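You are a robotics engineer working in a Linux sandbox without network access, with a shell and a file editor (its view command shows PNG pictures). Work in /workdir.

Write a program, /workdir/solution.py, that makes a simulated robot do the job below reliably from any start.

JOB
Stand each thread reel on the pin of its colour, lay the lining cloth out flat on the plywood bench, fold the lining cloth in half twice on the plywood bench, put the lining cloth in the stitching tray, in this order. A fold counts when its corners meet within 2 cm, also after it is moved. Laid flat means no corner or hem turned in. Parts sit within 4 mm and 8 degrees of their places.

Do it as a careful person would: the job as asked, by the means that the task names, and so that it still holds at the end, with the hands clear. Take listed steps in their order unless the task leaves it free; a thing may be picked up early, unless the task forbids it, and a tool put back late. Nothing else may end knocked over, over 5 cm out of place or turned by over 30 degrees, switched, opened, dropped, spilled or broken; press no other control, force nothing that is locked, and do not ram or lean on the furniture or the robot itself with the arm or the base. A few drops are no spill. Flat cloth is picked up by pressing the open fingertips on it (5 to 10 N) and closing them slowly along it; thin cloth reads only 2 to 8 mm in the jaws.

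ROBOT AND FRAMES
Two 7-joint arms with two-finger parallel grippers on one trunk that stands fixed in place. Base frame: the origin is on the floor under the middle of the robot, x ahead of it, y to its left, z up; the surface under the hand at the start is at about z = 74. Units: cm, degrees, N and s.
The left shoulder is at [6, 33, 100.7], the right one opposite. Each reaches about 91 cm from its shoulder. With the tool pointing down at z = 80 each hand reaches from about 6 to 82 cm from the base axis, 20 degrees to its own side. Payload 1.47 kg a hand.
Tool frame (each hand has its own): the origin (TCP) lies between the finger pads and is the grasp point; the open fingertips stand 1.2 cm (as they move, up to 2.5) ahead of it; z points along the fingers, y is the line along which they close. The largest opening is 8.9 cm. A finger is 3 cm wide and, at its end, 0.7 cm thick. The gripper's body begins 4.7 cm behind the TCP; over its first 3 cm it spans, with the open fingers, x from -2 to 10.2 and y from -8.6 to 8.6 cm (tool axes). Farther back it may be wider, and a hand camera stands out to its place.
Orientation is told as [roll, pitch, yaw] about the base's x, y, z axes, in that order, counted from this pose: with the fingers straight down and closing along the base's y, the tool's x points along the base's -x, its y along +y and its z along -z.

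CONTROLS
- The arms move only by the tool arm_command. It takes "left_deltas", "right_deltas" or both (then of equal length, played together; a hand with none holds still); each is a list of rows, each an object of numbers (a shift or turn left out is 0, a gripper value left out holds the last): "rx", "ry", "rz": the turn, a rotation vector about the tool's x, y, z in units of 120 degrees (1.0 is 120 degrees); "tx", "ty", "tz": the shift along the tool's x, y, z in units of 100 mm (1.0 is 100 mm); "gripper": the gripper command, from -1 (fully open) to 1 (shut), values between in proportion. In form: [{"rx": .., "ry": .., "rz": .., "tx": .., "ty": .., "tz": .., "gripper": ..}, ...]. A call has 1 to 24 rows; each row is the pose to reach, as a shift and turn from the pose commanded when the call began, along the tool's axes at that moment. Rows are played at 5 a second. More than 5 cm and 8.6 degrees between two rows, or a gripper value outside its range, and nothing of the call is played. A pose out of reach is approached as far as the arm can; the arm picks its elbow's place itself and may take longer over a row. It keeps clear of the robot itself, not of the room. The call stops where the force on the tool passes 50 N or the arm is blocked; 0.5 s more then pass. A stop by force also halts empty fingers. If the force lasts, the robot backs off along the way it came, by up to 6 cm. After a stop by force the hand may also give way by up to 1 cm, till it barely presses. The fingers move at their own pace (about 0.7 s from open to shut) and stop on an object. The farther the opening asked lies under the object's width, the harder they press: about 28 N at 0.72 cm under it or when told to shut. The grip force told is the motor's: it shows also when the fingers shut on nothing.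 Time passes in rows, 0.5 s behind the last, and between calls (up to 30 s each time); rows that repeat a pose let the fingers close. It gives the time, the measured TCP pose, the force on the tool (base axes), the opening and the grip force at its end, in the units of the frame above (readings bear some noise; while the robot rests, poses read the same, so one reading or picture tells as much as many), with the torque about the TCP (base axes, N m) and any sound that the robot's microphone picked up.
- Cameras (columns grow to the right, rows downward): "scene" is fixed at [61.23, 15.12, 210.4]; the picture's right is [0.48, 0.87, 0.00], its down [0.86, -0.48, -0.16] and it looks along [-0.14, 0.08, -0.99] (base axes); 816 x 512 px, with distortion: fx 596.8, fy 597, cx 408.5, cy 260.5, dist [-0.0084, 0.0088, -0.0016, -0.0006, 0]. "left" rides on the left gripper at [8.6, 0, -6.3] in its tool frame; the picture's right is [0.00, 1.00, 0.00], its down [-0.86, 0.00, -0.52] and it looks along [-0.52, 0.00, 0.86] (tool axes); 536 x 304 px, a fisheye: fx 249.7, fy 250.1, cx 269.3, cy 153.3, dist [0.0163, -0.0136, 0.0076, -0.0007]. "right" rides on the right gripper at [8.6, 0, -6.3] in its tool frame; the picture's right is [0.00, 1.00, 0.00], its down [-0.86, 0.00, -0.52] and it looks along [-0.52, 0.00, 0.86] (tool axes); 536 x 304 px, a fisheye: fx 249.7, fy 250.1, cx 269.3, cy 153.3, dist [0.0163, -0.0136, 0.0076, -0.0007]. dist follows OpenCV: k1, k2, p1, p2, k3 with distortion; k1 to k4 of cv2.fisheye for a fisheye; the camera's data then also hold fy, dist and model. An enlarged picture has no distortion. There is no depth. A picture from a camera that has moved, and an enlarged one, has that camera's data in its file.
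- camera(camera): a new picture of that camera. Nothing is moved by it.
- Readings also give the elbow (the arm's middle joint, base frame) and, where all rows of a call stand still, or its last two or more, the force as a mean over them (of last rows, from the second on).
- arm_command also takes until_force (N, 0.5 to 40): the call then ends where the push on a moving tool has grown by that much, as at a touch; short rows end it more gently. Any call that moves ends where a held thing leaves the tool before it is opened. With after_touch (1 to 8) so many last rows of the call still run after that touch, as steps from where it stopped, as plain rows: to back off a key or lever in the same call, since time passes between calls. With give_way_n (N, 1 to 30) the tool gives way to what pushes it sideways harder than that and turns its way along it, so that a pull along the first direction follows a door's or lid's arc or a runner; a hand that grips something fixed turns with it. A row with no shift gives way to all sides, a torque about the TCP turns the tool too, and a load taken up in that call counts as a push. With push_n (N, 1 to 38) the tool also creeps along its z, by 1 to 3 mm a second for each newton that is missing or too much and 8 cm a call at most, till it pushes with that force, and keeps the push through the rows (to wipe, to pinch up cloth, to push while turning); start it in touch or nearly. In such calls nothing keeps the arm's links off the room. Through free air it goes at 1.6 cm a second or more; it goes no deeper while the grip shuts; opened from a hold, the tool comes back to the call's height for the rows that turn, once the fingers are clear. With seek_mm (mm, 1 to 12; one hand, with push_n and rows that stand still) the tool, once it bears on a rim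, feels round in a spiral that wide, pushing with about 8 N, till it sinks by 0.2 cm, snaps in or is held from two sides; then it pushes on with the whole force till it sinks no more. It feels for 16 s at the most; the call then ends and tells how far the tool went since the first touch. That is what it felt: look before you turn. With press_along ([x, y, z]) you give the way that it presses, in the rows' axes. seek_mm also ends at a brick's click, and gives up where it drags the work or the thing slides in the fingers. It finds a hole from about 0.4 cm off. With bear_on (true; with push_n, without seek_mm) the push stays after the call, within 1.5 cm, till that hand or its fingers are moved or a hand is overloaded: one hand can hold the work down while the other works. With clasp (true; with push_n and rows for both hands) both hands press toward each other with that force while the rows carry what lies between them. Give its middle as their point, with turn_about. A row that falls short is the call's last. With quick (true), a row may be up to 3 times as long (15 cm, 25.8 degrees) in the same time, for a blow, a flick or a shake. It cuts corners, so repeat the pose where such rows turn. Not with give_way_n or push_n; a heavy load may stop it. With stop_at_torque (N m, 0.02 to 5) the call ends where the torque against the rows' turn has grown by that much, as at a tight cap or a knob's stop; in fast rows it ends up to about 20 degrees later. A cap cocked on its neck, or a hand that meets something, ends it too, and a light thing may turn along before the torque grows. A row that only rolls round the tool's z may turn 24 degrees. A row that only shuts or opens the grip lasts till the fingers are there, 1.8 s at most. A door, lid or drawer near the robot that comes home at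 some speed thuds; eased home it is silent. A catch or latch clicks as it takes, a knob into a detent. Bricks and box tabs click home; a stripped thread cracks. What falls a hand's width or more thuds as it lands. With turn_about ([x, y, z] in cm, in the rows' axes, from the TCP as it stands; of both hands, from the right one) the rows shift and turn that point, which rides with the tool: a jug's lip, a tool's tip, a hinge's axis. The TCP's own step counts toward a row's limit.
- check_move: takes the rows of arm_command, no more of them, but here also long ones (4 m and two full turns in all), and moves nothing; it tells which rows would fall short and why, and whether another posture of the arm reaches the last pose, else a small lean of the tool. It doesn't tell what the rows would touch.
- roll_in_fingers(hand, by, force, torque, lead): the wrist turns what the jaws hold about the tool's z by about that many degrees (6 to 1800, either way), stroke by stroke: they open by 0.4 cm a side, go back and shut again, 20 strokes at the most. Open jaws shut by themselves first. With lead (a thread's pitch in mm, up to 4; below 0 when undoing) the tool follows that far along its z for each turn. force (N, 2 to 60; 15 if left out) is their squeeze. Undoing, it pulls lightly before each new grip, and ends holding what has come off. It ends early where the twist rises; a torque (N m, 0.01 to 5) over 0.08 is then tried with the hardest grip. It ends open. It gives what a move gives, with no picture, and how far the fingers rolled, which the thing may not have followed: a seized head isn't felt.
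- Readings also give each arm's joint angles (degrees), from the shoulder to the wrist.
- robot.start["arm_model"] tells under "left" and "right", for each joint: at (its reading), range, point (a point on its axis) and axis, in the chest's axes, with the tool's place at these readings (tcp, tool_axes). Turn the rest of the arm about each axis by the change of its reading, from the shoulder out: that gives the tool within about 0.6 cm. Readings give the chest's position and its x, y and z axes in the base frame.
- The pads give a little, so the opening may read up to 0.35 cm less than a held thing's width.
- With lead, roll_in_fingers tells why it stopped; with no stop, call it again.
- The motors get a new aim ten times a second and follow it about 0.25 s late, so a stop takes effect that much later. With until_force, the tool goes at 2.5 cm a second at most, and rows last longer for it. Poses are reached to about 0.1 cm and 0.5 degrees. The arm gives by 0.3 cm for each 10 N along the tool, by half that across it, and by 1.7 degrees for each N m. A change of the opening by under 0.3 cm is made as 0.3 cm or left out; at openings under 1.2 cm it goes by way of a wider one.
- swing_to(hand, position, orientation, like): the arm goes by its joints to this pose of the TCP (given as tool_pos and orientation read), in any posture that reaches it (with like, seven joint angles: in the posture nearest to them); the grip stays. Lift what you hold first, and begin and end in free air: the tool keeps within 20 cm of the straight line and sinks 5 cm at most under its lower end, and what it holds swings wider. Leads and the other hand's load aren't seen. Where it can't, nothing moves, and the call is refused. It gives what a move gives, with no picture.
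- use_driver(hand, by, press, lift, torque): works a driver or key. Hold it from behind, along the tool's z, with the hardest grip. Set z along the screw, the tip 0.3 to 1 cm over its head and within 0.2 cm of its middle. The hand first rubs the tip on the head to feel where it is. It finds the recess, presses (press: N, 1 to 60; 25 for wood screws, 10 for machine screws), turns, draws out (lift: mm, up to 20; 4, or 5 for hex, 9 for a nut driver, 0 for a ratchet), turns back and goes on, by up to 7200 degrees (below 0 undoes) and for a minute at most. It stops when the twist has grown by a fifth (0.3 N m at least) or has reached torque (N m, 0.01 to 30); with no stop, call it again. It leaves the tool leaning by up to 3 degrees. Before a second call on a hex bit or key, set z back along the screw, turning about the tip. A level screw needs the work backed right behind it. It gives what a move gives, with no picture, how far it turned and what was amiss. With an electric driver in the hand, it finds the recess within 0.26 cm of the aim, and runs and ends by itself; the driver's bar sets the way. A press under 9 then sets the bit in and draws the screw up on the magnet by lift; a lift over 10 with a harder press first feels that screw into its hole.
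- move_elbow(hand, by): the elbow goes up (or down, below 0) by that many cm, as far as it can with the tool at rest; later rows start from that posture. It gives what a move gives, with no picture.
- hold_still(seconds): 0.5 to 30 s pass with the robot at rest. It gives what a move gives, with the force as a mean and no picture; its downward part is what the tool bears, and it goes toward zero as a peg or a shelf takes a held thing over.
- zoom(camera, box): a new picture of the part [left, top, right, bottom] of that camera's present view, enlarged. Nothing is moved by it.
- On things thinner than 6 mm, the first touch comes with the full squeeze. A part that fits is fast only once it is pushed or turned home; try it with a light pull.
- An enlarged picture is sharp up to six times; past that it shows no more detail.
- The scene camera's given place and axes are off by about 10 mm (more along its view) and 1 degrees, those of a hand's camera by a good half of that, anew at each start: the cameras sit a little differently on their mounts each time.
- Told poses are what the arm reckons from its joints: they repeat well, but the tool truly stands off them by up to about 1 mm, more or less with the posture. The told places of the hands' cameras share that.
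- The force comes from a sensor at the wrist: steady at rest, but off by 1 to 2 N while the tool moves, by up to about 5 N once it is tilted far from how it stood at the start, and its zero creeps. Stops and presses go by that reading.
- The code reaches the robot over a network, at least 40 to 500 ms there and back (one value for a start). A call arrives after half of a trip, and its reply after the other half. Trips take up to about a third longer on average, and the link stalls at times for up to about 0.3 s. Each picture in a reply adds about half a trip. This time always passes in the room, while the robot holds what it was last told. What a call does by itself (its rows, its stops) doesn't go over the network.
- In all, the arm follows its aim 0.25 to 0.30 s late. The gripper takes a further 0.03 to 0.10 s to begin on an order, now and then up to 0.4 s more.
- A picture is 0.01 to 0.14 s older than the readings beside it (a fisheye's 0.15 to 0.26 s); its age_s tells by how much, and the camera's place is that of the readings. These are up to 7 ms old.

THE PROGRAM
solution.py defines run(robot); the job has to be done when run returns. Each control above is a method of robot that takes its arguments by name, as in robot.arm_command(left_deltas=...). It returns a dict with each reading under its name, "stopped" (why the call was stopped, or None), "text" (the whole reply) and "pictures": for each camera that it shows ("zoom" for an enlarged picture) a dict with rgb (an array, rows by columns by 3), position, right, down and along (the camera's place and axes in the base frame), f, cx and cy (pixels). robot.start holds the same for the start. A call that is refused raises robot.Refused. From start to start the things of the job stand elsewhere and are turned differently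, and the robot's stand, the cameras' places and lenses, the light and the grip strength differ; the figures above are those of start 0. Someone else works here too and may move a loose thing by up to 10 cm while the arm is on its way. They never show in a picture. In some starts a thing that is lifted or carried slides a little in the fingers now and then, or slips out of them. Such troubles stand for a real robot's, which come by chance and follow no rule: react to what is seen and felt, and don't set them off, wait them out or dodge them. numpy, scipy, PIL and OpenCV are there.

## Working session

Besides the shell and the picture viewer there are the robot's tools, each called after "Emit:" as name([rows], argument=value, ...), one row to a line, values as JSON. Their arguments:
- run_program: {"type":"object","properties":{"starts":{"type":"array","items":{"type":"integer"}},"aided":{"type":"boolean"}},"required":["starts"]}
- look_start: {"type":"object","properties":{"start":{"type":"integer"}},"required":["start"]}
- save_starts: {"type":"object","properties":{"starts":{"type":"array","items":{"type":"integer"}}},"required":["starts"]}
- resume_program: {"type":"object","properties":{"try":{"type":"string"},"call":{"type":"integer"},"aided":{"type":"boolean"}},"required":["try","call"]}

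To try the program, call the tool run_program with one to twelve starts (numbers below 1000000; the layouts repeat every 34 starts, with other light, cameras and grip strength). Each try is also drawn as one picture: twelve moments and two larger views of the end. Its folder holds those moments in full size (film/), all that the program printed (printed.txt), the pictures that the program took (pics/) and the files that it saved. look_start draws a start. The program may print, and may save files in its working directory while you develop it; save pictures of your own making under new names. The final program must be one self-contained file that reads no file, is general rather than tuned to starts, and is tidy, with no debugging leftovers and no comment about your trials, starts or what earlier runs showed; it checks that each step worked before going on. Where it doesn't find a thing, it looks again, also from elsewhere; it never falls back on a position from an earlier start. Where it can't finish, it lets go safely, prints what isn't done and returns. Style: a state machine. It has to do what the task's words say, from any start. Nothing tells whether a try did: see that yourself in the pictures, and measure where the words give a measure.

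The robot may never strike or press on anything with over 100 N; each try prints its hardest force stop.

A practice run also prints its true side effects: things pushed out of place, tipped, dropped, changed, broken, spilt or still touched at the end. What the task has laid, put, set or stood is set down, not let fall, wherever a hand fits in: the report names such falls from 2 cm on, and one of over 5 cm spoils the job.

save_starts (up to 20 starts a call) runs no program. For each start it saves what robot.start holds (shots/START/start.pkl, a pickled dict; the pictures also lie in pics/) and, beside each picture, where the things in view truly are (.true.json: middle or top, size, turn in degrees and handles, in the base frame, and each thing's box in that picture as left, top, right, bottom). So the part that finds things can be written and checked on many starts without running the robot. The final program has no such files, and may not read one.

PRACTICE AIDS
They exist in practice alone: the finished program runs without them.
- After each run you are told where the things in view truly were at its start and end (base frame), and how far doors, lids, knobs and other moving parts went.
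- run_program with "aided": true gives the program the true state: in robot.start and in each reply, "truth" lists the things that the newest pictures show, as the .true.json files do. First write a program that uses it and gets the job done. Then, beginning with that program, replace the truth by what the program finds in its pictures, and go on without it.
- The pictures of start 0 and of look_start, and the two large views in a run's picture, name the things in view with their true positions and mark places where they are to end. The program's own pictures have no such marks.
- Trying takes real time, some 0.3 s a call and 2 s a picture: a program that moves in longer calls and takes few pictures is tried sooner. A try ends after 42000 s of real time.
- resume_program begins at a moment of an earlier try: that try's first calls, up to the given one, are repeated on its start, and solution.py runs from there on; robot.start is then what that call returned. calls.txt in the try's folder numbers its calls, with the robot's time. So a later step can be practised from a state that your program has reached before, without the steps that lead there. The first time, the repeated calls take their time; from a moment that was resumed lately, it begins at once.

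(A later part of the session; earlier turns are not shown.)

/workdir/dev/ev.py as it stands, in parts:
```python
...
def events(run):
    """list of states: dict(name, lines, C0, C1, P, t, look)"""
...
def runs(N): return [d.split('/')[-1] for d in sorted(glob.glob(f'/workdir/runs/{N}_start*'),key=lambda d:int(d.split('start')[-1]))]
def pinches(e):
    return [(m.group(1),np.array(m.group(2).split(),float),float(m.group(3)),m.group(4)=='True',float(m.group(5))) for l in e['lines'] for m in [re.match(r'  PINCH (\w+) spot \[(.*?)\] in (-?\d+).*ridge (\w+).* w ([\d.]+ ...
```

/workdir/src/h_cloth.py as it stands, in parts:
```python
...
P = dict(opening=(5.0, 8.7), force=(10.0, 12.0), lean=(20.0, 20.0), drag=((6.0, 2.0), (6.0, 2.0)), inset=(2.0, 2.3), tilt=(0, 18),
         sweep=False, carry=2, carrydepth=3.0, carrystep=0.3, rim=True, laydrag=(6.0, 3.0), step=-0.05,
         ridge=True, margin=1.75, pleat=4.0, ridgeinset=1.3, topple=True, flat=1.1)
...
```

```bash
cd /workdir/dev; cat > fr.py <<'E'
"""fold and carry results by the true corners"""
from ev import *
import itertools
def pairs(C):
    d=lambda a,b:np.linalg.norm(C[a]-C[b])
    return min([(d(0,1),d(2,3)),(d(1,2),d(3,0))],key=sum)
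def spread(C): return max(np.linalg.norm(a-b) for a,b in itertools.combinations(C,2))
for kind in (0,1,2):
  print('---',kind)
  for r in runs(sys.argv[1]):
    E=events(r)
    for i,e in enumerate(E[:-1]):
        if e['name'] in('fold','carry') and E[i-1].get('f')==str(kind) and 'area' in E[i+1] and pinches(e):
            n=E[i+1]; P=e['P']; C0,C1=E[i-1]['C1'],n['C1']; w=[p[4] for p in pinches(e)]
            if kind==0: print(r[9:],e['n'],'u0',E[i-1]['u'],E[i-1]['area'],'z',(C0[:,2]-74).round(1),P['drag'][0],'->',np.round(pairs(C1),1),'z',(C1[:,2]-74).round(1),n['area'],n['u'])
            if kind==1:
                lean=[m for l in e['lines'] for m in re.findall(r'PINCH.*lean (\[.*?\])',l)]
                print(r[9:],e['n'],np.round(pairs(C0),1),'sw' if P['sweep'] else 'ev',P['force'][1],P['tilt'][1],P['drag'][1],w,'->',round(spread(C1),1) if n['area']<600 else 'letgo '+str(np.round(pairs(C1),1)),n['area'],n['u'])
            if kind==2: print(r[9:],e['n'],round(spread(C0),1),P['carrydepth'],P['carrystep'],P['rim'],w,'->',round(spread(C1),1),n['area'],n['u'],n['f'],(C1[:,2]-74).round(1))
E
python fr.py 016
```

```text
--- 0
1 220 u0 1.2 1563 z [0.1 0.9 0.1 0.1] (8.0, 0.0) -> [1.1 0.5] z [0.5 1.3 0.5 0.4] 805 0.4
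2 159 u0 1.2 1566 z [0.1 0.2 0.1 0.1] (8.0, 0.0) -> [0.3 0.4] z [1.1 0.1 0.1 0.9] 814 0.5
2 273 u0 1.8 1540 z [1.  2.  1.5 3.1] (4.0, 5.0) -> [3.1 3. ] z [0.1 0.1 0.6 1.6] 805 1.2
2 371 u0 1.3 1550 z [0.3 0.2 0.1 1.1] (4.0, 0.0) -> [0.6 3.4] z [0.4 0.4 0.1 0.1] 817 0.5
3 207 u0 0.5 1607 z [0.1 1.1 0.1 0.1] (4.0, 0.0) -> [1.5 0.6] z [0.4 1.2 0.1 0.2] 830 0.9
3 295 u0 2.0 1552 z [0.1 0.3 1.  0.1] (4.0, 0.0) -> [1.2 3.7] z [0.1 1.1 0.5 1.1] 807 1.3
4 93 u0 1.1 1600 z [0.1 0.5 0.1 0.1] (4.0, 5.0) -> [0.9 3. ] z [0.1 0.9 0.1 0.1] 790 0.8
4 134 u0 0.9 1592 z [0.2 0.1 1.3 0.5] (4.0, 5.0) -> [1.1 0.8] z [0.1 0.4 1.3 0.7] 815 0.8
4 285 u0 1.5 1576 z [0.7 0.2 0.5 0.1] (8.0, 0.0) -> [0.9 0.8] z [0.1 0.1 0.6 0.2] 798 1.1
4 403 u0 2.1 1598 z [0.1 0.1 1.5 2. ] (4.0, 5.0) -> [1.1 2.7] z [0.1 0.2 0.1 0.1] 812 1.0
8 113 u0 0.6 1612 z [ 0.1  0.3  0.1 -1.4] (4.0, 0.0) -> [0.2 0.3] z [0.1 0.1 0.1 0.1] 822 0.5
8 332 u0 0.4 1544 z [0.1 0.9 0.1 0.1] (4.0, 5.0) -> [2.6 4.2] z [0.1 0.1 0.3 0.1] 856 1.7
9 204 u0 1.0 1555 z [1.  0.8 0.1 0.3] (4.0, 5.0) -> [0.2 0.7] z [0.3 0.1 0.1 0.5] 806 0.6
9 357 u0 0.7 1596 z [0.4 0.1 0.5 1. ] (8.0, 0.0) -> [2.3 1.4] z [0.8 0.1 0.1 0.1] 801 1.3
10 100 u0 0.7 1598 z [0.5 0.4 0.1 0.1] (4.0, 0.0) -> [1.4 3.4] z [0.5 0.5 0.2 0.5] 810 0.8
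10 279 u0 2.0 1497 z [0.8 2.5 0.5 0.1] (4.0, 5.0) -> [2.3 5.7] z [2.3 0.1 0.1 0.1] 815 3.7
13 76 u0 0.3 1575 z [0.4 0.3 0.1 0.1] (4.0, 0.0) -> [0.9 0.8] z [0.5 0.9 1.  0.1] 812 0.8
13 228 u0 2.0 1555 z [0.1 0.1 2.5 1.5] (4.0, 0.0) -> [0.7 0.6] z [0.1 0.1 0.1 0.1] 806 0.8
16 213 u0 1.1 1615 z [0.1 1.3 0.1 0.1] (4.0, 0.0) -> [1.4 0.9] z [1.6 1.5 0.9 1.3] 821 0.5
16 356 u0 0.9 1579 z [0.1 1.4 0.1 0.1] (8.0, 0.0) -> [2.3 0.6] z [0.9 2.  0.5 0.7] 821 0.5
17 151 u0 1.1 1523 z [0.4 0.1 0.1 1.5] (8.0, 0.0) -> [0.4 1.8] z [0.1 0.1 0.1 1.9] 805 0.5
17 322 u0 0.9 1573 z [0.1 1.2 1.7 0.1] (4.0, 5.0) -> [1.  0.8] z [0.1 1.  0.1 0.1] 807 0.3
20 80 u0 0.4 1601 z [0.5 0.2 0.3 0.1] (4.0, 5.0) -> [0.9 0.6] z [0.6 0.8 0.1 0.1] 822 0.4
22 285 u0 1.8 1542 z [0.1 0.2 0.3 0.1] (8.0, 0.0) -> [1.4 4. ] z [0.6 0.1 0.3 0.1] 822 1.7
22 371 u0 0.4 1586 z [0.1 0.1 0.1 0.1] (4.0, 5.0) -> [0.2 0.4] z [0.7 0.2 0.1 0.6] 810 0.4
22 424 u0 1.0 1611 z [0.5 0.1 1.8 1.8] (4.0, 5.0) -> [0.7 0.9] z [1.  0.1 0.1 0.1] 810 0.3
--- 1
1 235 [1.1 0.5] ev 16.0 18 (8.0, 0.0) [1.41, 0.3] -> letgo [1.2 1.7] 791 1.3
1 246 [1.2 1.7] ev 10.0 18 (4.0, 0.0) [0.41, 0.33] -> 4.5 404 2.2
2 171 [0.3 0.4] sw 10.0 7 (4.0, 5.0) [1.48, 0.7] -> letgo [0.7 1.2] 730 1.1
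2 286 [3.1 3. ] sw 10.0 7 (8.0, 0.0) [0.33, 0.3] -> 5.5 417 2.6
2 383 [0.6 3.4] sw 16.0 18 (8.0, 0.0) [0.37, 0.33] -> 2.9 420 1.3
3 219 [1.5 0.6] sw 10.0 18 (4.0, 5.0) [0.29, 0.59] -> 6.6 433 3.6
3 307 [1.2 3.7] sw 16.0 18 (4.0, 0.0) [0.33, 0.29] -> 10.5 422 2.5
4 106 [0.9 3. ] sw 16.0 18 (8.0, 0.0) [0.29, 1.41] -> letgo [1.5 4.2] 746 1.3
4 148 [1.1 0.8] ev 16.0 18 (4.0, 5.0) [0.32, 0.29] -> 2.9 415 0.7
4 299 [0.9 0.8] ev 10.0 7 (4.0, 0.0) [1.28, 1.28] -> letgo [1.4 0.5] 724 1.0
4 415 [1.1 2.7] sw 10.0 7 (8.0, 0.0) [0.32, 0.29] -> 4.9 420 1.7
8 125 [0.2 0.3] ev 10.0 7 (4.0, 0.0) [0.27, 0.27] -> letgo [0.2 0.7] 778 1.0
8 344 [2.6 4.2] sw 16.0 18 (4.0, 5.0) [0.45, 0.24] -> letgo [5.9 5.5] 772 2.8
9 218 [0.2 0.7] sw 16.0 7 (4.0, 5.0) [0.53, 0.64] -> 6.0 395 3.0
9 369 [2.3 1.4] ev 10.0 18 (4.0, 0.0) [0.64, 0.33] -> 5.2 415 0.9
10 112 [1.4 3.4] ev 16.0 7 (4.0, 0.0) [0.31, 0.68] -> 5.3 424 2.5
13 90 [0.9 0.8] ev 16.0 18 (4.0, 0.0) [0.35, 0.29] -> 4.0 409 2.0
13 243 [0.7 0.6] ev 16.0 18 (8.0, 0.0) [0.33, 0.68] -> 3.6 417 1.6
16 225 [1.4 0.9] ev 10.0 7 (4.0, 0.0) [0.32, 0.29] -> 3.6 393 1.7
16 370 [2.3 0.6] sw 16.0 7 (4.0, 5.0) [0.29, 0.32] -> 5.5 427 0.9
17 165 [0.4 1.8] sw 16.0 7 (4.0, 5.0) [0.3, 0.22] -> letgo [0.6 1.7] 767 0.7
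17 335 [1.  0.8] ev 10.0 7 (4.0, 0.0) [0.59, 0.37] -> 2.6 395 0.6
20 92 [0.9 0.6] sw 16.0 18 (8.0, 0.0) [0.31, 0.31] -> 3.3 425 1.0
22 299 [1.4 4. ] ev 16.0 18 (8.0, 0.0) [0.32, 0.28] -> 5.9 436 3.7
22 383 [0.2 0.4] ev 10.0 18 (4.0, 5.0) [1.48, 0.36] -> letgo [2.4 0.1] 754 1.8
22 436 [0.7 0.9] ev 10.0 7 (4.0, 0.0) [0.28, 0.28] -> 3.7 418 1.2
--- 2
1 258 4.5 3.5 0.3 True [0.3] -> 3.7 408 2.1 2 [0.7 1.8 1.1 0.7]
2 299 5.5 2.5 0.5 False [0.18] -> 19.9 539 8.4 None [4.7 1.2 0.7 0.6]
2 397 2.9 2.5 0.5 True [0.33] -> 2.2 396 0.6 2 [0.7 1.2 1.6 1.3]
3 321 10.5 2.5 0.5 False [0.29] -> 17.1 490 4.1 None [0.7 0.7 2.3 2.5]
4 162 2.9 3.5 0.3 True [1.31] -> 25.8 476 14.4 None [0.1 3.3 0.7 1.1]
4 429 4.9 3.5 0.5 True [0.32, 0.19] -> 13.5 474 5.9 None [1.3 1.  2.5 2.8]
9 230 6.0 3.5 0.3 False [0.55, 0.48] -> 5.3 394 2.4 2 [0.7 0.7 0.8 0.7]
9 383 5.2 3.5 0.3 False [0.2] -> 7.8 298 1.8 None [1.  0.7 0.7 0.6]
10 127 5.3 2.5 0.3 True [0.19] -> 22.8 462 6.6 None [0.7 0.7 0.1 1.4]
13 104 4.0 3.5 0.3 True [0.2, 0.33] -> 18.1 457 7.6 None [1.1 0.7 2.4 2.9]
13 257 3.6 2.5 0.5 False [0.2] -> 24.1 395 5.8 None [0.7 0.8 1.3 4.6]
16 239 3.6 2.5 0.3 True [0.19] -> 6.8 361 2.8 2 [0.7 2.8 2.1 0.7]
16 383 5.5 2.5 0.3 False [0.19] -> 22.5 484 8.7 None [0.8 1.2 0.7 0.1]
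17 348 2.6 2.5 0.3 False [0.44, 1.37] -> 2.4 433 1.4 2 [1.1 0.7 1.6 1.1]
20 106 3.3 2.5 0.5 False [0.21] -> 21.2 358 6.1 None [0.7 0.8 0.8 0.7]
22 450 3.7 2.5 0.3 True [0.2] -> 25.0 468 5.0 None [0.7 0.8 0.3 1.2]
```

```bash
cd /workdir/dev; python looks.py 016 f=2 min=9999 size=260 cols=7 n=28
```

```text
21
```

View /workdir/tmp/a.png

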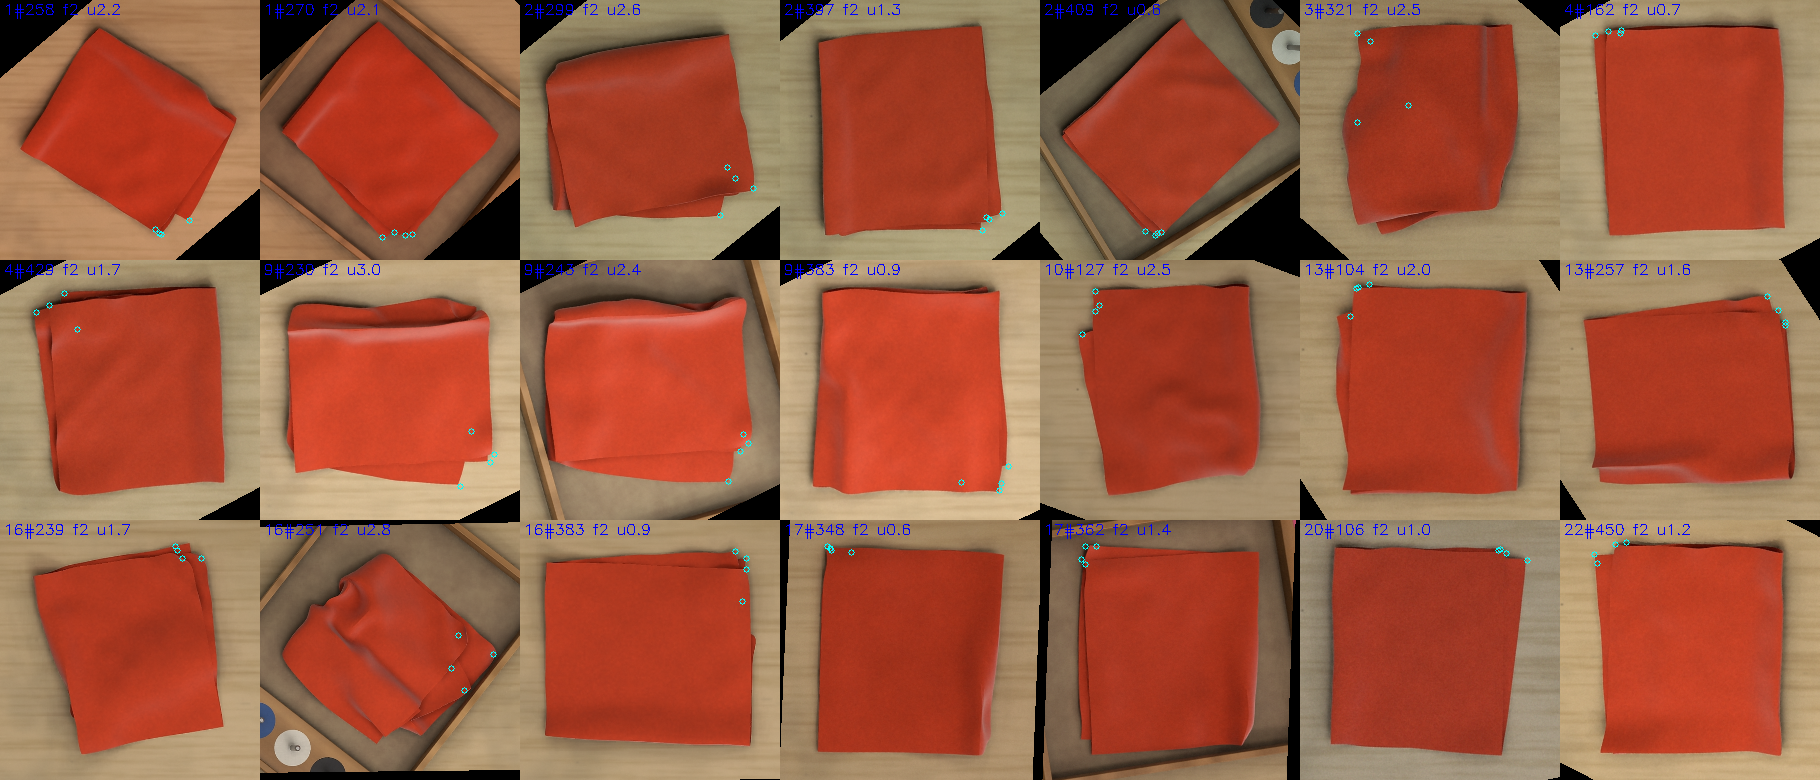

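```bash
cd /workdir/dev; cat > sl.py <<'E'
"""how far each corner moves during the fold pinches, along the sweep"""
from ev import *
for kind in sys.argv[2]:
 for r in runs(sys.argv[1]):
    E=events(r)
    for i,e in enumerate(E[:-1]):
        if e['name'] in('fold','carry') and E[i-1].get('f')==kind and pinches(e):
            k=next(j for j,l in enumerate(e['lines']) if l.startswith('  PINCH')); nC=sum(l.startswith('      C ') for l in e['lines'][:k])
            if not nC: continue
            C0,C1=E[i-1]['C1'],e['Cs'][nC-1][2]; ps=pinches(e); s=np.array([np.cos(np.radians(ps[0][2])),np.sin(np.radians(ps[0][2]))]); mid=np.mean([p[1] for p in ps],0)
            side=(C0[:,:2]-mid)@s; d=(C1-C0)[:,:2]@s; o=np.lexsort((-C0[:,2],side>0)); P=e['P']
            F=[re.findall(r'F\[(.*?)\]',l) for l in e['lines'][:k] if 'arm_c' in l][-2:]
            end=E[i+1].get('C1')
            print(r[9:],e['n'],('sw' if P.get('sweep') else 'ev',P['force'][1],P.get('tilt',(0,0))[1]) if kind=='1' else (P.get('carrydepth'),P.get('carrystep')) if kind=='2' else '',[p[4] for p in ps],'side',side[o].round(1),'z',(C0[o,2]-74).round(1),'moved',d[o].round(1),'Fz',[[float(f.split()[2]) for f in ff] for ff in F])
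E
python sl.py 016 12 | cut -c1-220; echo; python sl.py 016 0 | cut -c1-200 | head -12
```

```text
1 235 ('ev', 16.0, 18) [1.41, 0.3] side [-18.7 -18.6  18.5  18.3] z [0.5 0.4 1.3 0.5] moved [ 3.5  2.6 -3.6 -3.7] Fz [[3.6, 1.3], [0.4, 0.2]]
1 246 ('ev', 10.0, 18) [0.41, 0.33] side [-18.4 -17.1  18.2  17.8] z [0.7 0.2 1.1 0.5] moved [ 3.7  4.7 -3.2 -3.1] Fz [[2.8, 1.8], [0.3, 0.3]]
2 171 ('sw', 10.0, 7) [1.48, 0.7] side [-23.  -22.7  13.9  14.2] z [1.1 0.9 0.1 0.1] moved [ 7.6  7.4 -0.4 -0.2] Fz [[1.7, 3.5], [-0.3, 1.9]]
2 286 ('sw', 10.0, 7) [0.33, 0.3] side [-20.9 -23.5  14.7  12. ] z [1.6 0.1 0.6 0.1] moved [ 8.5  6.4 -0.1  0. ] Fz [[1.5, 2.4], [0.3, 1.2]]
2 383 ('sw', 16.0, 18) [0.37, 0.33] side [-22.9 -23.4  14.7  12. ] z [0.4 0.1 0.4 0.1] moved [8.1 7.1 0.3 0.6] Fz [[2.5, 2.4], [0.6, 1.1]]
3 219 ('sw', 10.0, 18) [0.29, 0.59] side [-22.5 -23.3  15.   14.4] z [1.2 0.1 0.4 0.2] moved [7.8 7.5 0.2 0.2] Fz [[2.7, 2.1], [0.8, 0.4]]
3 307 ('sw', 16.0, 18) [0.33, 0.29] side [-22.3 -23.3  11.5  15. ] z [1.1 0.5 1.1 0.1] moved [ 7.5  2.7  0.5 -0. ] Fz [[2.0, 2.6], [0.3, 0.4]]
4 106 ('sw', 16.0, 18) [0.29, 1.41] side [-23.1 -22.9  14.3  14.4] z [0.9 0.1 0.1 0.1] moved [ 7.8  8.  -0.9 -0.2] Fz [[1.8, 2.4], [0.5, 0.1]]
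4 148 ('ev', 16.0, 18) [0.32, 0.29] side [-18.6 -18.3  18.2  18.7] z [1.3 0.4 0.7 0.1] moved [ 4.1  3.8 -3.8 -2.9] Fz [[1.6, 2.4], [0.1, 0.3]]
4 299 ('ev', 10.0, 7) [1.28, 1.28] side [-18.2 -18.9  18.4  18.7] z [0.2 0.1 0.6 0.1] moved [ 3.6  3.  -4.1 -3.3] Fz [[3.3, 2.4], [1.5, 0.7]]
4 415 ('sw', 10.0, 7) [0.32, 0.29] side [-23.2 -20.9  13.8  14.6] z [0.1 0.1 0.2 0.1] moved [8.6 7.7 0.9 1.3] Fz [[2.1, 2.6], [0.1, 0.8]]
8 125 ('ev', 10.0, 7) [0.27, 0.27] side [-18.6 -18.7  18.7  18.4] z [0.1 0.1 0.1 0.1] moved [ 2.9  3.9 -2.3 -3.3] Fz [[3.0, 0.9], [0.0, -0.1]]
8 344 ('sw', 16.0, 18) [0.45, 0.24] side [-23.8 -22.   15.2  13.6] z [0.3 0.1 0.1 0.1] moved [ 9.7  4.   0.6 -0.2] Fz [[2.3, 0.2], [3.0, 0.4]]
9 218 ('sw', 16.0, 7) [0.53, 0.64] side [-22.8 -22.9  14.1  13.9] z [0.5 0.3 0.1 0.1] moved [8.  8.3 0.1 0.2] Fz [[1.3, 1.3], [-0.1, 0.2]]
9 369 ('ev', 10.0, 18) [0.64, 0.33] side [-19.1 -17.9  18.4  18.8] z [0.8 0.1 0.1 0.1] moved [ 4.1  3.2 -3.4 -3.3] Fz [[0.9, 1.4], [1.8, 0.6]]
10 112 ('ev', 16.0, 7) [0.31, 0.68] side [-19.2 -17.8  18.3  19.3] z [0.5 0.2 0.5 0.5] moved [ 4.2  4.  -5.2 -3.1] Fz [[1.9, 0.3], [3.0, 0.0]]
13 90 ('ev', 16.0, 18) [0.35, 0.29] side [-19.3 -18.6  18.7  18. ] z [0.5 0.1 1.  0.9] moved [ 4.3  3.6 -1.9 -3.3] Fz [[1.0, 4.0], [0.6, 1.1]]
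13 243 ('ev', 16.0, 18) [0.33, 0.68] side [-18.  -18.6  19.1  18.5] z [0.1 0.1 0.1 0.1] moved [ 3.5  2.6 -4.  -3.7] Fz [[0.5, 2.7], [0.0, 0.1]]
16 225 ('ev', 10.0, 7) [0.32, 0.29] side [-17.5 -18.7  18.5  17.9] z [1.5 0.9 1.6 1.3] moved [ 3.6  2.4 -4.1 -2.5] Fz [[1.4, 1.2], [0.2, 0.0]]
16 370 ('sw', 16.0, 7) [0.29, 0.32] side [-23.2 -22.8  13.3  14.6] z [0.9 0.7 2.  0.5] moved [8.2 6.2 0.6 1. ] Fz [[0.7, 1.4], [-0.2, -0.5]]
17 165 ('sw', 16.0, 7) [0.3, 0.22] side [-22.8 -23.   14.   13.8] z [1.9 0.1 0.1 0.1] moved [ 8.3  8.3 -0.5 -0.7] Fz [[3.0, 2.1], [-0.2, 0.1]]
17 335 ('ev', 10.0, 7) [0.59, 0.37] side [-18.7 -18.   18.8  18.4] z [0.1 0.1 1.  0.1] moved [ 4.3  4.  -4.  -3.8] Fz [[3.0, 1.4], [0.3, 0.7]]
20 92 ('sw', 16.0, 18) [0.31, 0.31] side [-23.2 -22.9  14.2  14.8] z [0.6 0.1 0.8 0.1] moved [ 8.1  7.9 -0.5  0.5] Fz [[2.4, 2.9], [1.2, 0.1]]
22 299 ('ev', 16.0, 18) [0.32, 0.28] side [-18.5 -19.8  17.7  19.2] z [0.3 0.1 0.6 0.1] moved [ 3.5  3.2 -4.9 -4.2] Fz [[2.2, 3.0], [-0.3, 1.4]]
22 383 ('ev', 10.0, 18) [1.48, 0.36] side [-18.5 -18.7  18.8  18.5] z [0.2 0.1 0.7 0.6] moved [ 3.6  1.8 -3.4 -3.2] Fz [[1.4, 2.6], [-0.8, 2.3]]
22 436 ('ev', 10.0, 7) [0.28, 0.28] side [-18.2 -18.9  18.9  18.8] z [0.1 0.1 1.  0.1] moved [ 3.9  2.5 -4.3 -2.9] Fz [[3.4, 2.4], [2.2, 0.9]]
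1 258 (3.5, 0.3) [0.3] side [14.2 14.3 11.  14.3] z [1.4 0.8 0.1 0.1] moved [0.1 0.  0.2 0.2] Fz [[0.6], [1.8]]
2 299 (2.5, 0.5) [0.18] side [15.4 17.8 13.9 12.5] z [1.  0.1 0.1 0. ] moved [0.6 0.9 0.6 0.7] Fz [[3.0], [0.5]]
2 397 (2.5, 0.5) [0.33] side [15.8 15.4 17.2 14.9] z [1.  0.9 0.4 0.1] moved [-0.3 -0.2 -0.2  0.1] Fz [[0.8], [9.8]]
3 321 (2.5, 0.5) [0.29] side [15.6 16.7 15.1  9.8] z [0.6 0.1 0.1 0.1] moved [0.2 0.2 0.2 0.2] Fz [[0.5], [0.8]]
4 162 (3.5, 0.3) [1.31] side [14.7 16.1 13.4 13.3] z [0.8 0.1 0.1 0.1] moved [0.3 0.4 0.4 0.4] Fz [[1.9], [3.2]]
4 429 (3.5, 0.5) [0.32, 0.19] side [15.  16.5 12.1 13.4] z [1.  0.7 0.7 0.5] moved [1.3 1.4 1.5 1.2] Fz [[0.3, 3.0], [0.8, 0.9]]
9 230 (3.5, 0.3) [0.55, 0.48] side [13.  16.3 13.9 10.4] z [0.2 0.1 0.1 0.1] moved [1.1 1.  1.1 1.1] Fz [[0.6, 0.9], [0.6, 0.8]]
9 383 (3.5, 0.3) [0.2] side [16.3 17.  12.2 16.4] z [1.1 0.4 0.1 0.1] moved [0.  0.9 1.1 0.1] Fz [[0.7], [0.2]]
10 127 (2.5, 0.3) [0.19] side [17.1 15.2 14.8 15.3] z [1.  0.4 0.1 0.1] moved [0.9 1.1 1.1 1.1] Fz [[0.7], [0.0]]
13 104 (3.5, 0.3) [0.2, 0.33] side [14.3 14.5 13.1 15. ] z [1.5 1.  0.1 0.1] moved [0.7 1.3 1.7 1.2] Fz [[0.3, 1.3], [0.2, 0.7]]
13 257 (2.5, 0.5) [0.2] side [15.3 15.  16.5 17.9] z [0.4 0.1 0.1 0.1] moved [ 0.8  0.8 -0.5  0.6] Fz [[2.3], [-0.3]]
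16 239 (2.5, 0.3) [0.19] side [14.8 16.9 14.4 14.5] z [1.8 1.6 0.2 0.1] moved [ 0.2 -0.1  0.7  0.6] Fz [[1.6], [1.8]]
16 383 (2.5, 0.3) [0.19] side [16.2 18.1 17.4 12.8] z [1.3 1.3 0.4 0.1] moved [0.1 0.5 0.5 0.4] Fz [[1.0], [-0.2]]
17 348 (2.5, 0.3) [0.44, 1.37] side [16.1 16.5 16.2 14. ] z [0.4 0.3 0.2 0.1] moved [-0.2 -0.2 -0.2 -0.2] Fz [[1.4, 1.7], [1.6, 1.8]]
20 106 (2.5, 0.5) [0.21] side [16.1 15.4 15.2 18.3] z [0.7 0.2 0.1 0.1] moved [0.7 0.6 0.5 0.6] Fz [[1.2], [0.3]]
22 450 (2.5, 0.3) [0.2] side [14.1 15.2 17.4 17.1] z [0.1 0.1 0.1 0.1] moved [0.8 0.7 0.8 0.9] Fz [[3.2], [1.7]]

1 220  [0.18, 0.18] side [-21.2 -21.5  20.9  21.4] z [0.1 0.1 0.9 0.1] moved [ 1.5  2.  -2.3 -2. ] Fz [[3.9, 1.2], [0.9, 0.0]]
2 159  [0.18, 0.18] side [-21.  -20.5  20.5  19.6] z [0.1 0.1 0.2 0.1] moved [ 2.   1.3 -1.1 -0.7] Fz [[2.8, 4.8], [0.3, 0.9]]
2 273  [0.18, 0.22] side [-18.4 -20.9  20.8  20.3] z [3.1 1.5 2.  1. ] moved [-0.3  1.7 -1.6 -1.6] Fz [[2.2, 4.4], [0.7, 0.7]]
2 371  [0.18, 0.18] side [-20.3 -20.2  21.8  20.9] z [1.1 0.1 0.3 0.2] moved [ 1.8  1.3 -2.  -1.6] Fz [[3.5, 4.8], [0.6, 1.2]]
3 207  [0.2, 0.24] side [-21.2 -22.   21.2  21.4] z [1.1 0.1 0.1 0.1] moved [ 1.5  2.  -1.9 -2.2] Fz [[5.0, 2.2], [0.8, 0.9]]
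3 295  [0.2, 0.2] side [-19.5 -20.5  20.5  20.4] z [0.3 0.1 1.  0.1] moved [-0.2  1.7 -1.8 -2.5] Fz [[0.3, 4.2], [0.1, 0.7]]
4 93  [0.19, 0.19] side [-21.7 -22.1  21.7  21.1] z [0.5 0.1 0.1 0.1] moved [ 2.   2.7 -2.8 -5.1] Fz [[1.7, 2.9], [1.5, 1.6]]
4 134  [0.19, 0.19] side [-20.7 -21.3  22.2  21.7] z [1.3 0.5 0.2 0.1] moved [ 1.7  1.8 -2.5 -2.2] Fz [[2.4, 3.0], [0.2, 0.7]]
4 285  [0.19, 0.19] side [-21.1 -20.   21.2  20.6] z [0.5 0.1 0.7 0.2] moved [ 1.8  0.8 -1.8 -1.4] Fz [[2.2, 4.1], [0.3, 0.7]]
4 403  [0.19, 0.19] side [-21.2 -21.5  18.3  21. ] z [0.1 0.1 2.  1.5] moved [ 2.   2.9 -2.2 -2. ] Fz [[3.8, 5.3], [0.5, 2.9]]
8 113  [0.21, 0.21] side [-22.  -21.   21.3  21.5] z [ 0.3  0.1  0.1 -1.4] moved [ 2.2  1.8 -1.9 -2. ] Fz [[2.4, 3.4], [0.6, 0.5]]
8 332  [0.21, 0.21] side [-19.  -18.6  20.3  20.9] z [0.1 0.1 0.9 0.1] moved [ 2.7  0.8 -4.4 -2.8] Fz [[2.2, 2.4], [0.4, 0.1]]
```

```bash
cd /workdir/dev; cat > rl.py <<'E'
"""where the held corners end, seen from the release spots"""
from ev import *
rows=[]
for r in runs(sys.argv[1]):
    E=events(r)
    for i,e in enumerate(E[:-1]):
        if e['name']!='lay' or 'area' not in E[i+1] or E[i-1]['name']!='lift': continue
        T=''.join(e['lines']); m=re.search(r'LETGO pleated (\w+) stroked (\w+) wanted_away (\w+) width ([\d.]+) away (\w+) drag \((.*?)\) yaw (-?\d+) left \[(.*?)\].* right \[(.*?)\]',T)
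        if not m or not e['Cs']: continue
        kind='R' if m[1]=='True' else 'T' if m[2]=='True' else 'E'; P=e['P']; yaw=np.radians(float(m[7])); ax=np.array([np.cos(yaw),np.sin(yaw)]); back=-ax if m[5]=='True' else ax
        Cd=e['Cs'][0][2]; C1=E[i+1]['C1']; s=f"{kind} {r[9:]:>2} #{e['n']:<3} {E[i-2].get('area')}->{E[i+1]['area']} aw{m[3][0]}{m[5][0]} w{m[4]} "+(f"m{P['margin']} o{P['pleat']} i{P['ridgeinset']}" if kind=='R' else '')+f" {[p[4] for p in pinches(E[i-1])]}"
        for sp,sg in((m[8],1),(m[9],-1)):
            sp=np.array(sp.split(),float)-(3.6*back if kind=='T' else 0); out=sg*np.array([-ax[1],ax[0]]); k=np.linalg.norm(Cd[:,:2]-sp,axis=1).argmin()
            f=lambda C:np.array([-(C[k,:2]-sp)@back,(C[k,:2]-sp)@out,C[k,2]-74]).round(1)
            s+=f' | {f(Cd)}>{f(C1)}'
        if E[i+1]['area']>int(sys.argv[2]) or kind=='R': rows.append(s)
print('\n'.join(sorted(rows,key=lambda s:s[0])))
E
python rl.py 016 1450 | cut -c1-190
```

```text
(no output)
```

```bash
cd /workdir/dev; grep -a LETGO ../runs/016_start2/log.txt | head -3; sed -i 's/yaw (-?\\d+) left \\\[(.\*?)\\\].\* right \\\[(.\*?)\\\]/yaw (-?\\d+)(?=.* left \\[(.*?)\\])(?=.* right \\[(.*?)\\])/' rl.py; python rl.py 016 1450 | cut -c1-190
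```

```text
  LETGO pleated False stroked True wanted_away False width 24.7 away False drag (6.0, 4.0) yaw 4 right [37.95 -5.36] h-86 l[0. 0.] left [36.22 19.28] h94 l[0. 0.]
  LETGO pleated True stroked True wanted_away False width 31.1 away False drag (5.0, 0.0) yaw 8 right [ 34.15 -10.71] h188 l[-0.  0.] left [29.82 20.12] h8 l[-14.  -2.]
  LETGO pleated False stroked True wanted_away False width 32.5 away False drag (6.0, 4.0) yaw 4 right [38.22 -9.26] h94 l[0. 0.] left [35.95 23.18] h94 l[0. 0.]
E  2 #266 741->1540 awFF w38.1  [0.18, 1.37] | [-8.1  0.6  8.5]>[1.7 0.9 2. ] | [-7.7  1.7  8.6]>[2.3 2.8 1.5]
E  3 #180 1202->1491 awTT w32.6  [0.33, 0.24] | [-24.8   2.4  20.3]>[1.6 2.1 0.1] | [-24.6   0.7  22.1]>[3.1 0.4 1.6]
E  3 #368 955->1494 awFF w32.3  [0.2, 0.4] | [-24.9   1.   20.4]>[-1.2  1.2  1.3] | [-24.3   1.8  21.6]>[0.6 2.  0.7]
E  4 #127 746->1592 awFF w31.1  [0.19, 0.19] | [-22.6   2.2  18.6]>[4.1 2.  0.2] | [-21.9   1.7  20.8]>[3.  2.1 0.1]
E  4 #213 1241->1523 awFF w38.5  [1.25, 0.19] | [-13.7   0.3  11.6]>[1.7 1.2 1.5] | [-13.3   0.6   8.6]>[ 0.2 -0.   0.1]
E  4 #395 749->1598 awFF w29.5  [1.02, 0.19] | [-20.3   2.   16.8]>[2.8 2.  1.5] | [-21.4   3.6  14.8]>[-1.1  3.4  2. ]
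E  8 #310 1350->1527 awFF w32.2  [0.15, 0.24] | [-20.3   2.   16.5]>[3.1 1.7 0.1] | [-20.1   0.6  18.5]>[1.9 3.  0.8]
E  9 #59  882->1463 awFF w35.4  [0.24, 0.2] | [-14.    1.8  14.5]>[3.6 1.5 1.3] | [-14.3   2.8  13.9]>[1.1 5.1 0.9]
E 10 #49  428->1525 awFF w26.7  [0.19, 0.19] | [-27.8   1.9  24.1]>[1.8 2.  0.8] | [-26.8   1.6  21.7]>[2.6 3.5 0.1]
E 20 #55  429->1558 awFF w27.5  [0.23, 0.21] | [-28.    1.7  23.3]>[2.8 1.9 0.1] | [-27.4   1.5  22. ]>[3.  2.5 0.1]
E 20 #168 843->1513 awFF w39.1  [0.39, 0.23] | [-9.9  0.7 10. ]>[3.1 0.8 1.3] | [-9.8  1.7 11.9]>[3.2 2.2 0.4]
E 20 #463 1341->1503 awTT w31.8  [0.31, 0.21] | [-18.4   0.3  20.8]>[2.  1.3 2. ] | [-18.5   0.8  19.2]>[1.2 1.4 1.4]
E 22 #417 787->1611 awFF w32.8  [0.24, 0.2] | [-14.3   2.4  14. ]>[3.  2.2 1.8] | [-14.1   2.1  14.3]>[2.2 1.8 1.8]
R  1 #82  1039->644 awTT w32.5 m1.75 o4.0 i0.9 [0.18, 0.22] | [-17.7   1.4  12.3]>[1.  5.6 0.1] | [-14.8   1.2  12.3]>[1.9 5.4 0.5]
R  1 #117 1309->1275 awTT w24.3 m3.2 o3.0 i0.9 [0.0, 0.15, 0.15] | [-24.4   1.1  16.9]>[-3.2  1.6  0.1] | [-27.8   2.6  14.4]>[-7.2  1.6  0.1]
R  1 #153 1245->1017 awFF w27.7 m1.1 o3.0 i0.9 [0.0, 0.15, 0.18] | [-2.7  4.1  1.3]>[-5.4  4.8  0.8] | [ 0.9 -0.6  0.1]>[ 1.  -2.5  0.2]
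R  1 #211 1326->1563 awTT w30.8 m1.75 o4.0 i1.5 [0.18, 0.18] | [-17.8   2.    9.1]>[0.3 5.6 0.1] | [-13.8   1.3  11.1]>[1.9 6.5 0.1]
R  2 #87  1356->1494 awFF w31.1 m1.75 o4.0 i1.5 [0.18, 0.18] | [-3.4  1.   4.3]>[1.7 5.5 0.1] | [-3.9  0.1  3.7]>[0.8 4.8 0.1]
R  2 #363 1324->1550 awFF w26.0 m1.75 o4.0 i0.9 [0.18, 0.18] | [-13.2   1.2  12.3]>[0.9 5.4 0.3] | [-14.9   3.2  12.7]>[1.3 5.8 0.2]
R  3 #152 1134->1198 awFF w29.8 m1.1 o3.0 i1.5 [0.0, 0.33, 0.2] | [-0.5  1.1  4.5]>[-0.8  0.1  0.1] | [-1.7  1.6  6.4]>[-2.6  2.8  0.6]
R  3 #410 1173->1301 awTT w29.4 m3.2 o3.0 i1.5 [0.2, 0.0, 0.2] | [-8.4  2.4 10. ]>[ 2.  -3.1  0.1] | [-10.2  -1.2   8.4]>[-0.5 -1.5  0.1]
R  3 #445 1400->475 awFF w32.5 m1.75 o4.0 i0.9 [0.2, 0.09] | [  2.7 -31.4   0.3]>[  2.  -32.3   0.9] | [ 2.7 -1.1  0.3]>[ 2.  -0.2  0.9]
R  4 #276 1443->1576 awFF w26.0 m1.75 o4.0 i0.9 [0.19, 0.26] | [-19.3   1.2  14.6]>[1.3 5.2 0.2] | [-19.9  -0.1  14.2]>[0.6 5.8 0.7]
R  8 #70  1357->1532 awTT w22.1 m3.2 o3.0 i0.9 [0.0, 0.0, 0.21, 0.21] | [-21.1  -0.   16.9]>[ 0.  -1.4  0.1] | [-21.1   1.5  17.7]>[3.8 7.4 0.3]
R  8 #264 1525->1330 awFF w26.0 m1.75 o4.0 i0.9 [0.24, 0.24] | [-7.6  1.3 12.3]>[1.6 5.4 0.1] | [-7.7  0.9 12.3]>[0.8 5.7 1. ]
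R  9 #349 1522->1596 awFF w26.0 m1.75 o4.0 i0.9 [0.2, 0.2] | [-10.8   0.2  10.2]>[0.9 6.1 0.1] | [-11.3   1.2  10.1]>[0.6 5.5 0.4]
R 10 #91  1531->1598 awTT w24.0 m3.2 o3.0 i1.5 [0.0, 0.0, 0.19, 0.15] | [-22.1   3.7  20. ]>[3.4 5.6 0.5] | [-20.3   1.7  18.7]>[4.2 7.  0.4]
R 10 #364 1183->1342 awFF w28.7 m1.75 o4.0 i1.5 [0.15, 0.25] | [-3.5  1.6  5. ]>[1.4 4.3 0.1] | [-6.9  2.1  3.6]>[-2.8  4.2  0.1]
R 17 #83  1328->1331 awFF w30.9 m1.75 o4.0 i1.5 [0.15, 0.22] | [-2.8  0.8  4.3]>[1.  3.7 0.1] | [-1.8  2.   4. ]>[2.2 5.3 0.4]
R 17 #436 1275->1382 awTT w28.8 m1.75 o4.0 i0.9 [0.22, 0.0, 0.18] | [-11.3   0.1   7.4]>[3.3 5.5 0.1] | [-8.5  0.6 10.7]>[3.6 3.9 0.1]
R 20 #310 1247->1428 awTT w32.5 m1.75 o4.0 i0.9 [0.23, 0.23] | [-11.6   1.7  11. ]>[-0.6  5.3  0.6] | [-10.4   1.2  10.6]>[1.7 5.4 0.7]
R 20 #404 1252->1273 awFF w28.1 m1.75 o2.6 i0.9 [0.0, 0.16, 0.13] | [2.3 2.5 2.1]>[4.2 1.2 0.1] | [-4.1  1.3  0.1]>[-4.1  4.9  0.1]
R 20 #419 1273->1380 awFF w30.1 m1.1 o3.0 i0.9 [0.21, 0.21] | [-11.1   1.7  11.6]>[2.  2.  0.1] | [-8.9  0.3  5. ]>[-4.1  3.1  0.1]
R 22 #167 1465->1233 awFF w26.0 m3.2 o3.0 i1.5 [0.0, 0.0, 0.15, 0.2] | [-6.9  1.4  8.7]>[1.2 3.8 0.5] | [-9.1  4.   6.5]>[-1.7 -1.8  0.1]
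R 22 #202 1176->1348 awFF w28.1 m1.1 o3.0 i1.5 [0.0, 0.0, 0.2, 0.97] | [-18.3   0.6  16.2]>[4.6 3.2 0.1] | [-17.6   1.   13.8]>[1.6 3.1 0.1]
R 22 #363 1326->1586 awFF w26.0 m1.75 o4.0 i1.5 [0.24, 0.2] | [-21.    0.5  16. ]>[1.6 5.6 0.1] | [-21.6   0.5  16.2]>[0.9 5.4 0.1]
T  2 #124 1534->1563 awFF w32.5  [0.18, 0.18] | [-20.3   1.2  15.7]>[1.9 1.3 0.3] | [-20.4   1.8  15.9]>[1.3 2.9 0.1]
T  3 #285 1402->1552 awTT w32.7  [0.24, 0.24] | [-24.8   2.3  20.4]>[3.1 2.4 0.1] | [-24.6   1.6  20.5]>[0.9 1.4 0.3]
T  4 #71  1350->1503 awTT w31.5  [0.26, 0.19] | [-24.7   2.3  20.2]>[2.  1.9 0.1] | [-24.7   1.5  22.1]>[1.7 2.3 0.1]
T  8 #92  1538->1485 awFF w32.6  [0.24, 0.24] | [-14.1   1.9  14.4]>[-2.4  2.   1.1] | [-14.3   2.5  13.8]>[-2.4  2.3  2. ]
T  8 #232 1526->1540 awTT w32.7  [0.24, 0.24] | [-24.7   2.2  20.1]>[1.8 2.1 0.1] | [-24.6   2.1  20.3]>[3.9 1.5 0.3]
T  9 #195 1453->1555 awTT w38.6  [0.2, 0.15] | [-17.9  -0.1  16. ]>[2.2 1.1 1. ] | [-17.6   1.2  13.1]>[2.1 1.6 0.3]
T 13 #49  429->1561 awFF w26.9  [0.24, 0.2] | [-19.4   2.4  19.1]>[2.8 2.4 0.2] | [-19.    2.   17.5]>[-0.2  2.9  0.1]
T 13 #218 1369->1555 awTT w35.9  [0.2, 1.12] | [-18.4  -0.8  20. ]>[1.4 0.4 2.5] | [-18.7   2.3  18.5]>[0.4 2.  0.1]
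T 13 #318 1161->1515 awFF w31.1  [0.24, 1.08] | [-14.8   0.8  14.3]>[0.1 1.  1.7] | [-14.3   2.6  13.5]>[0.1 1.7 0.1]
T 13 #444 1068->1506 awFF w27.9  [0.24, 0.29] | [-30.4   2.1  32.1]>[4.2 3.4 1. ] | [-29.6   1.2  32.5]>[2. 2. 2.]
T 16 #65  399->1558 awFF w29.2  [0.24, 1.28] | [-20.2  -0.7  14.6]>[ 2.2 -0.9  0.1] | [-20.3  -0.7  16.5]>[-0.1  0.8  0.1]
T 16 #203 1614->1615 awTT w32.0  [0.19, 0.19] | [-18.5   2.1  18.1]>[2.7 1.8 0.1] | [-19.    2.   18.4]>[3.  4.5 1.3]
T 16 #335 1235->1552 awFF w32.5  [1.04, 0.48] | [-22.5   3.9  19.4]>[3.4 4.3 0.1] | [-22.2   2.2  20.3]>[1.3 1.7 1. ]
T 17 #141 1280->1523 awFF w37.0  [0.33, 0.18] | [-11.8   2.2   9.2]>[3.7 2.6 0.1] | [-11.5   2.    7.5]>[1.6 1.9 0.1]
T 17 #312 1377->1573 awTT w32.4  [1.0, 0.18] | [-24.7   2.   20.3]>[2.7 1.8 0.1] | [-24.4   1.6  21.1]>[1.5 1.6 1.2]
```

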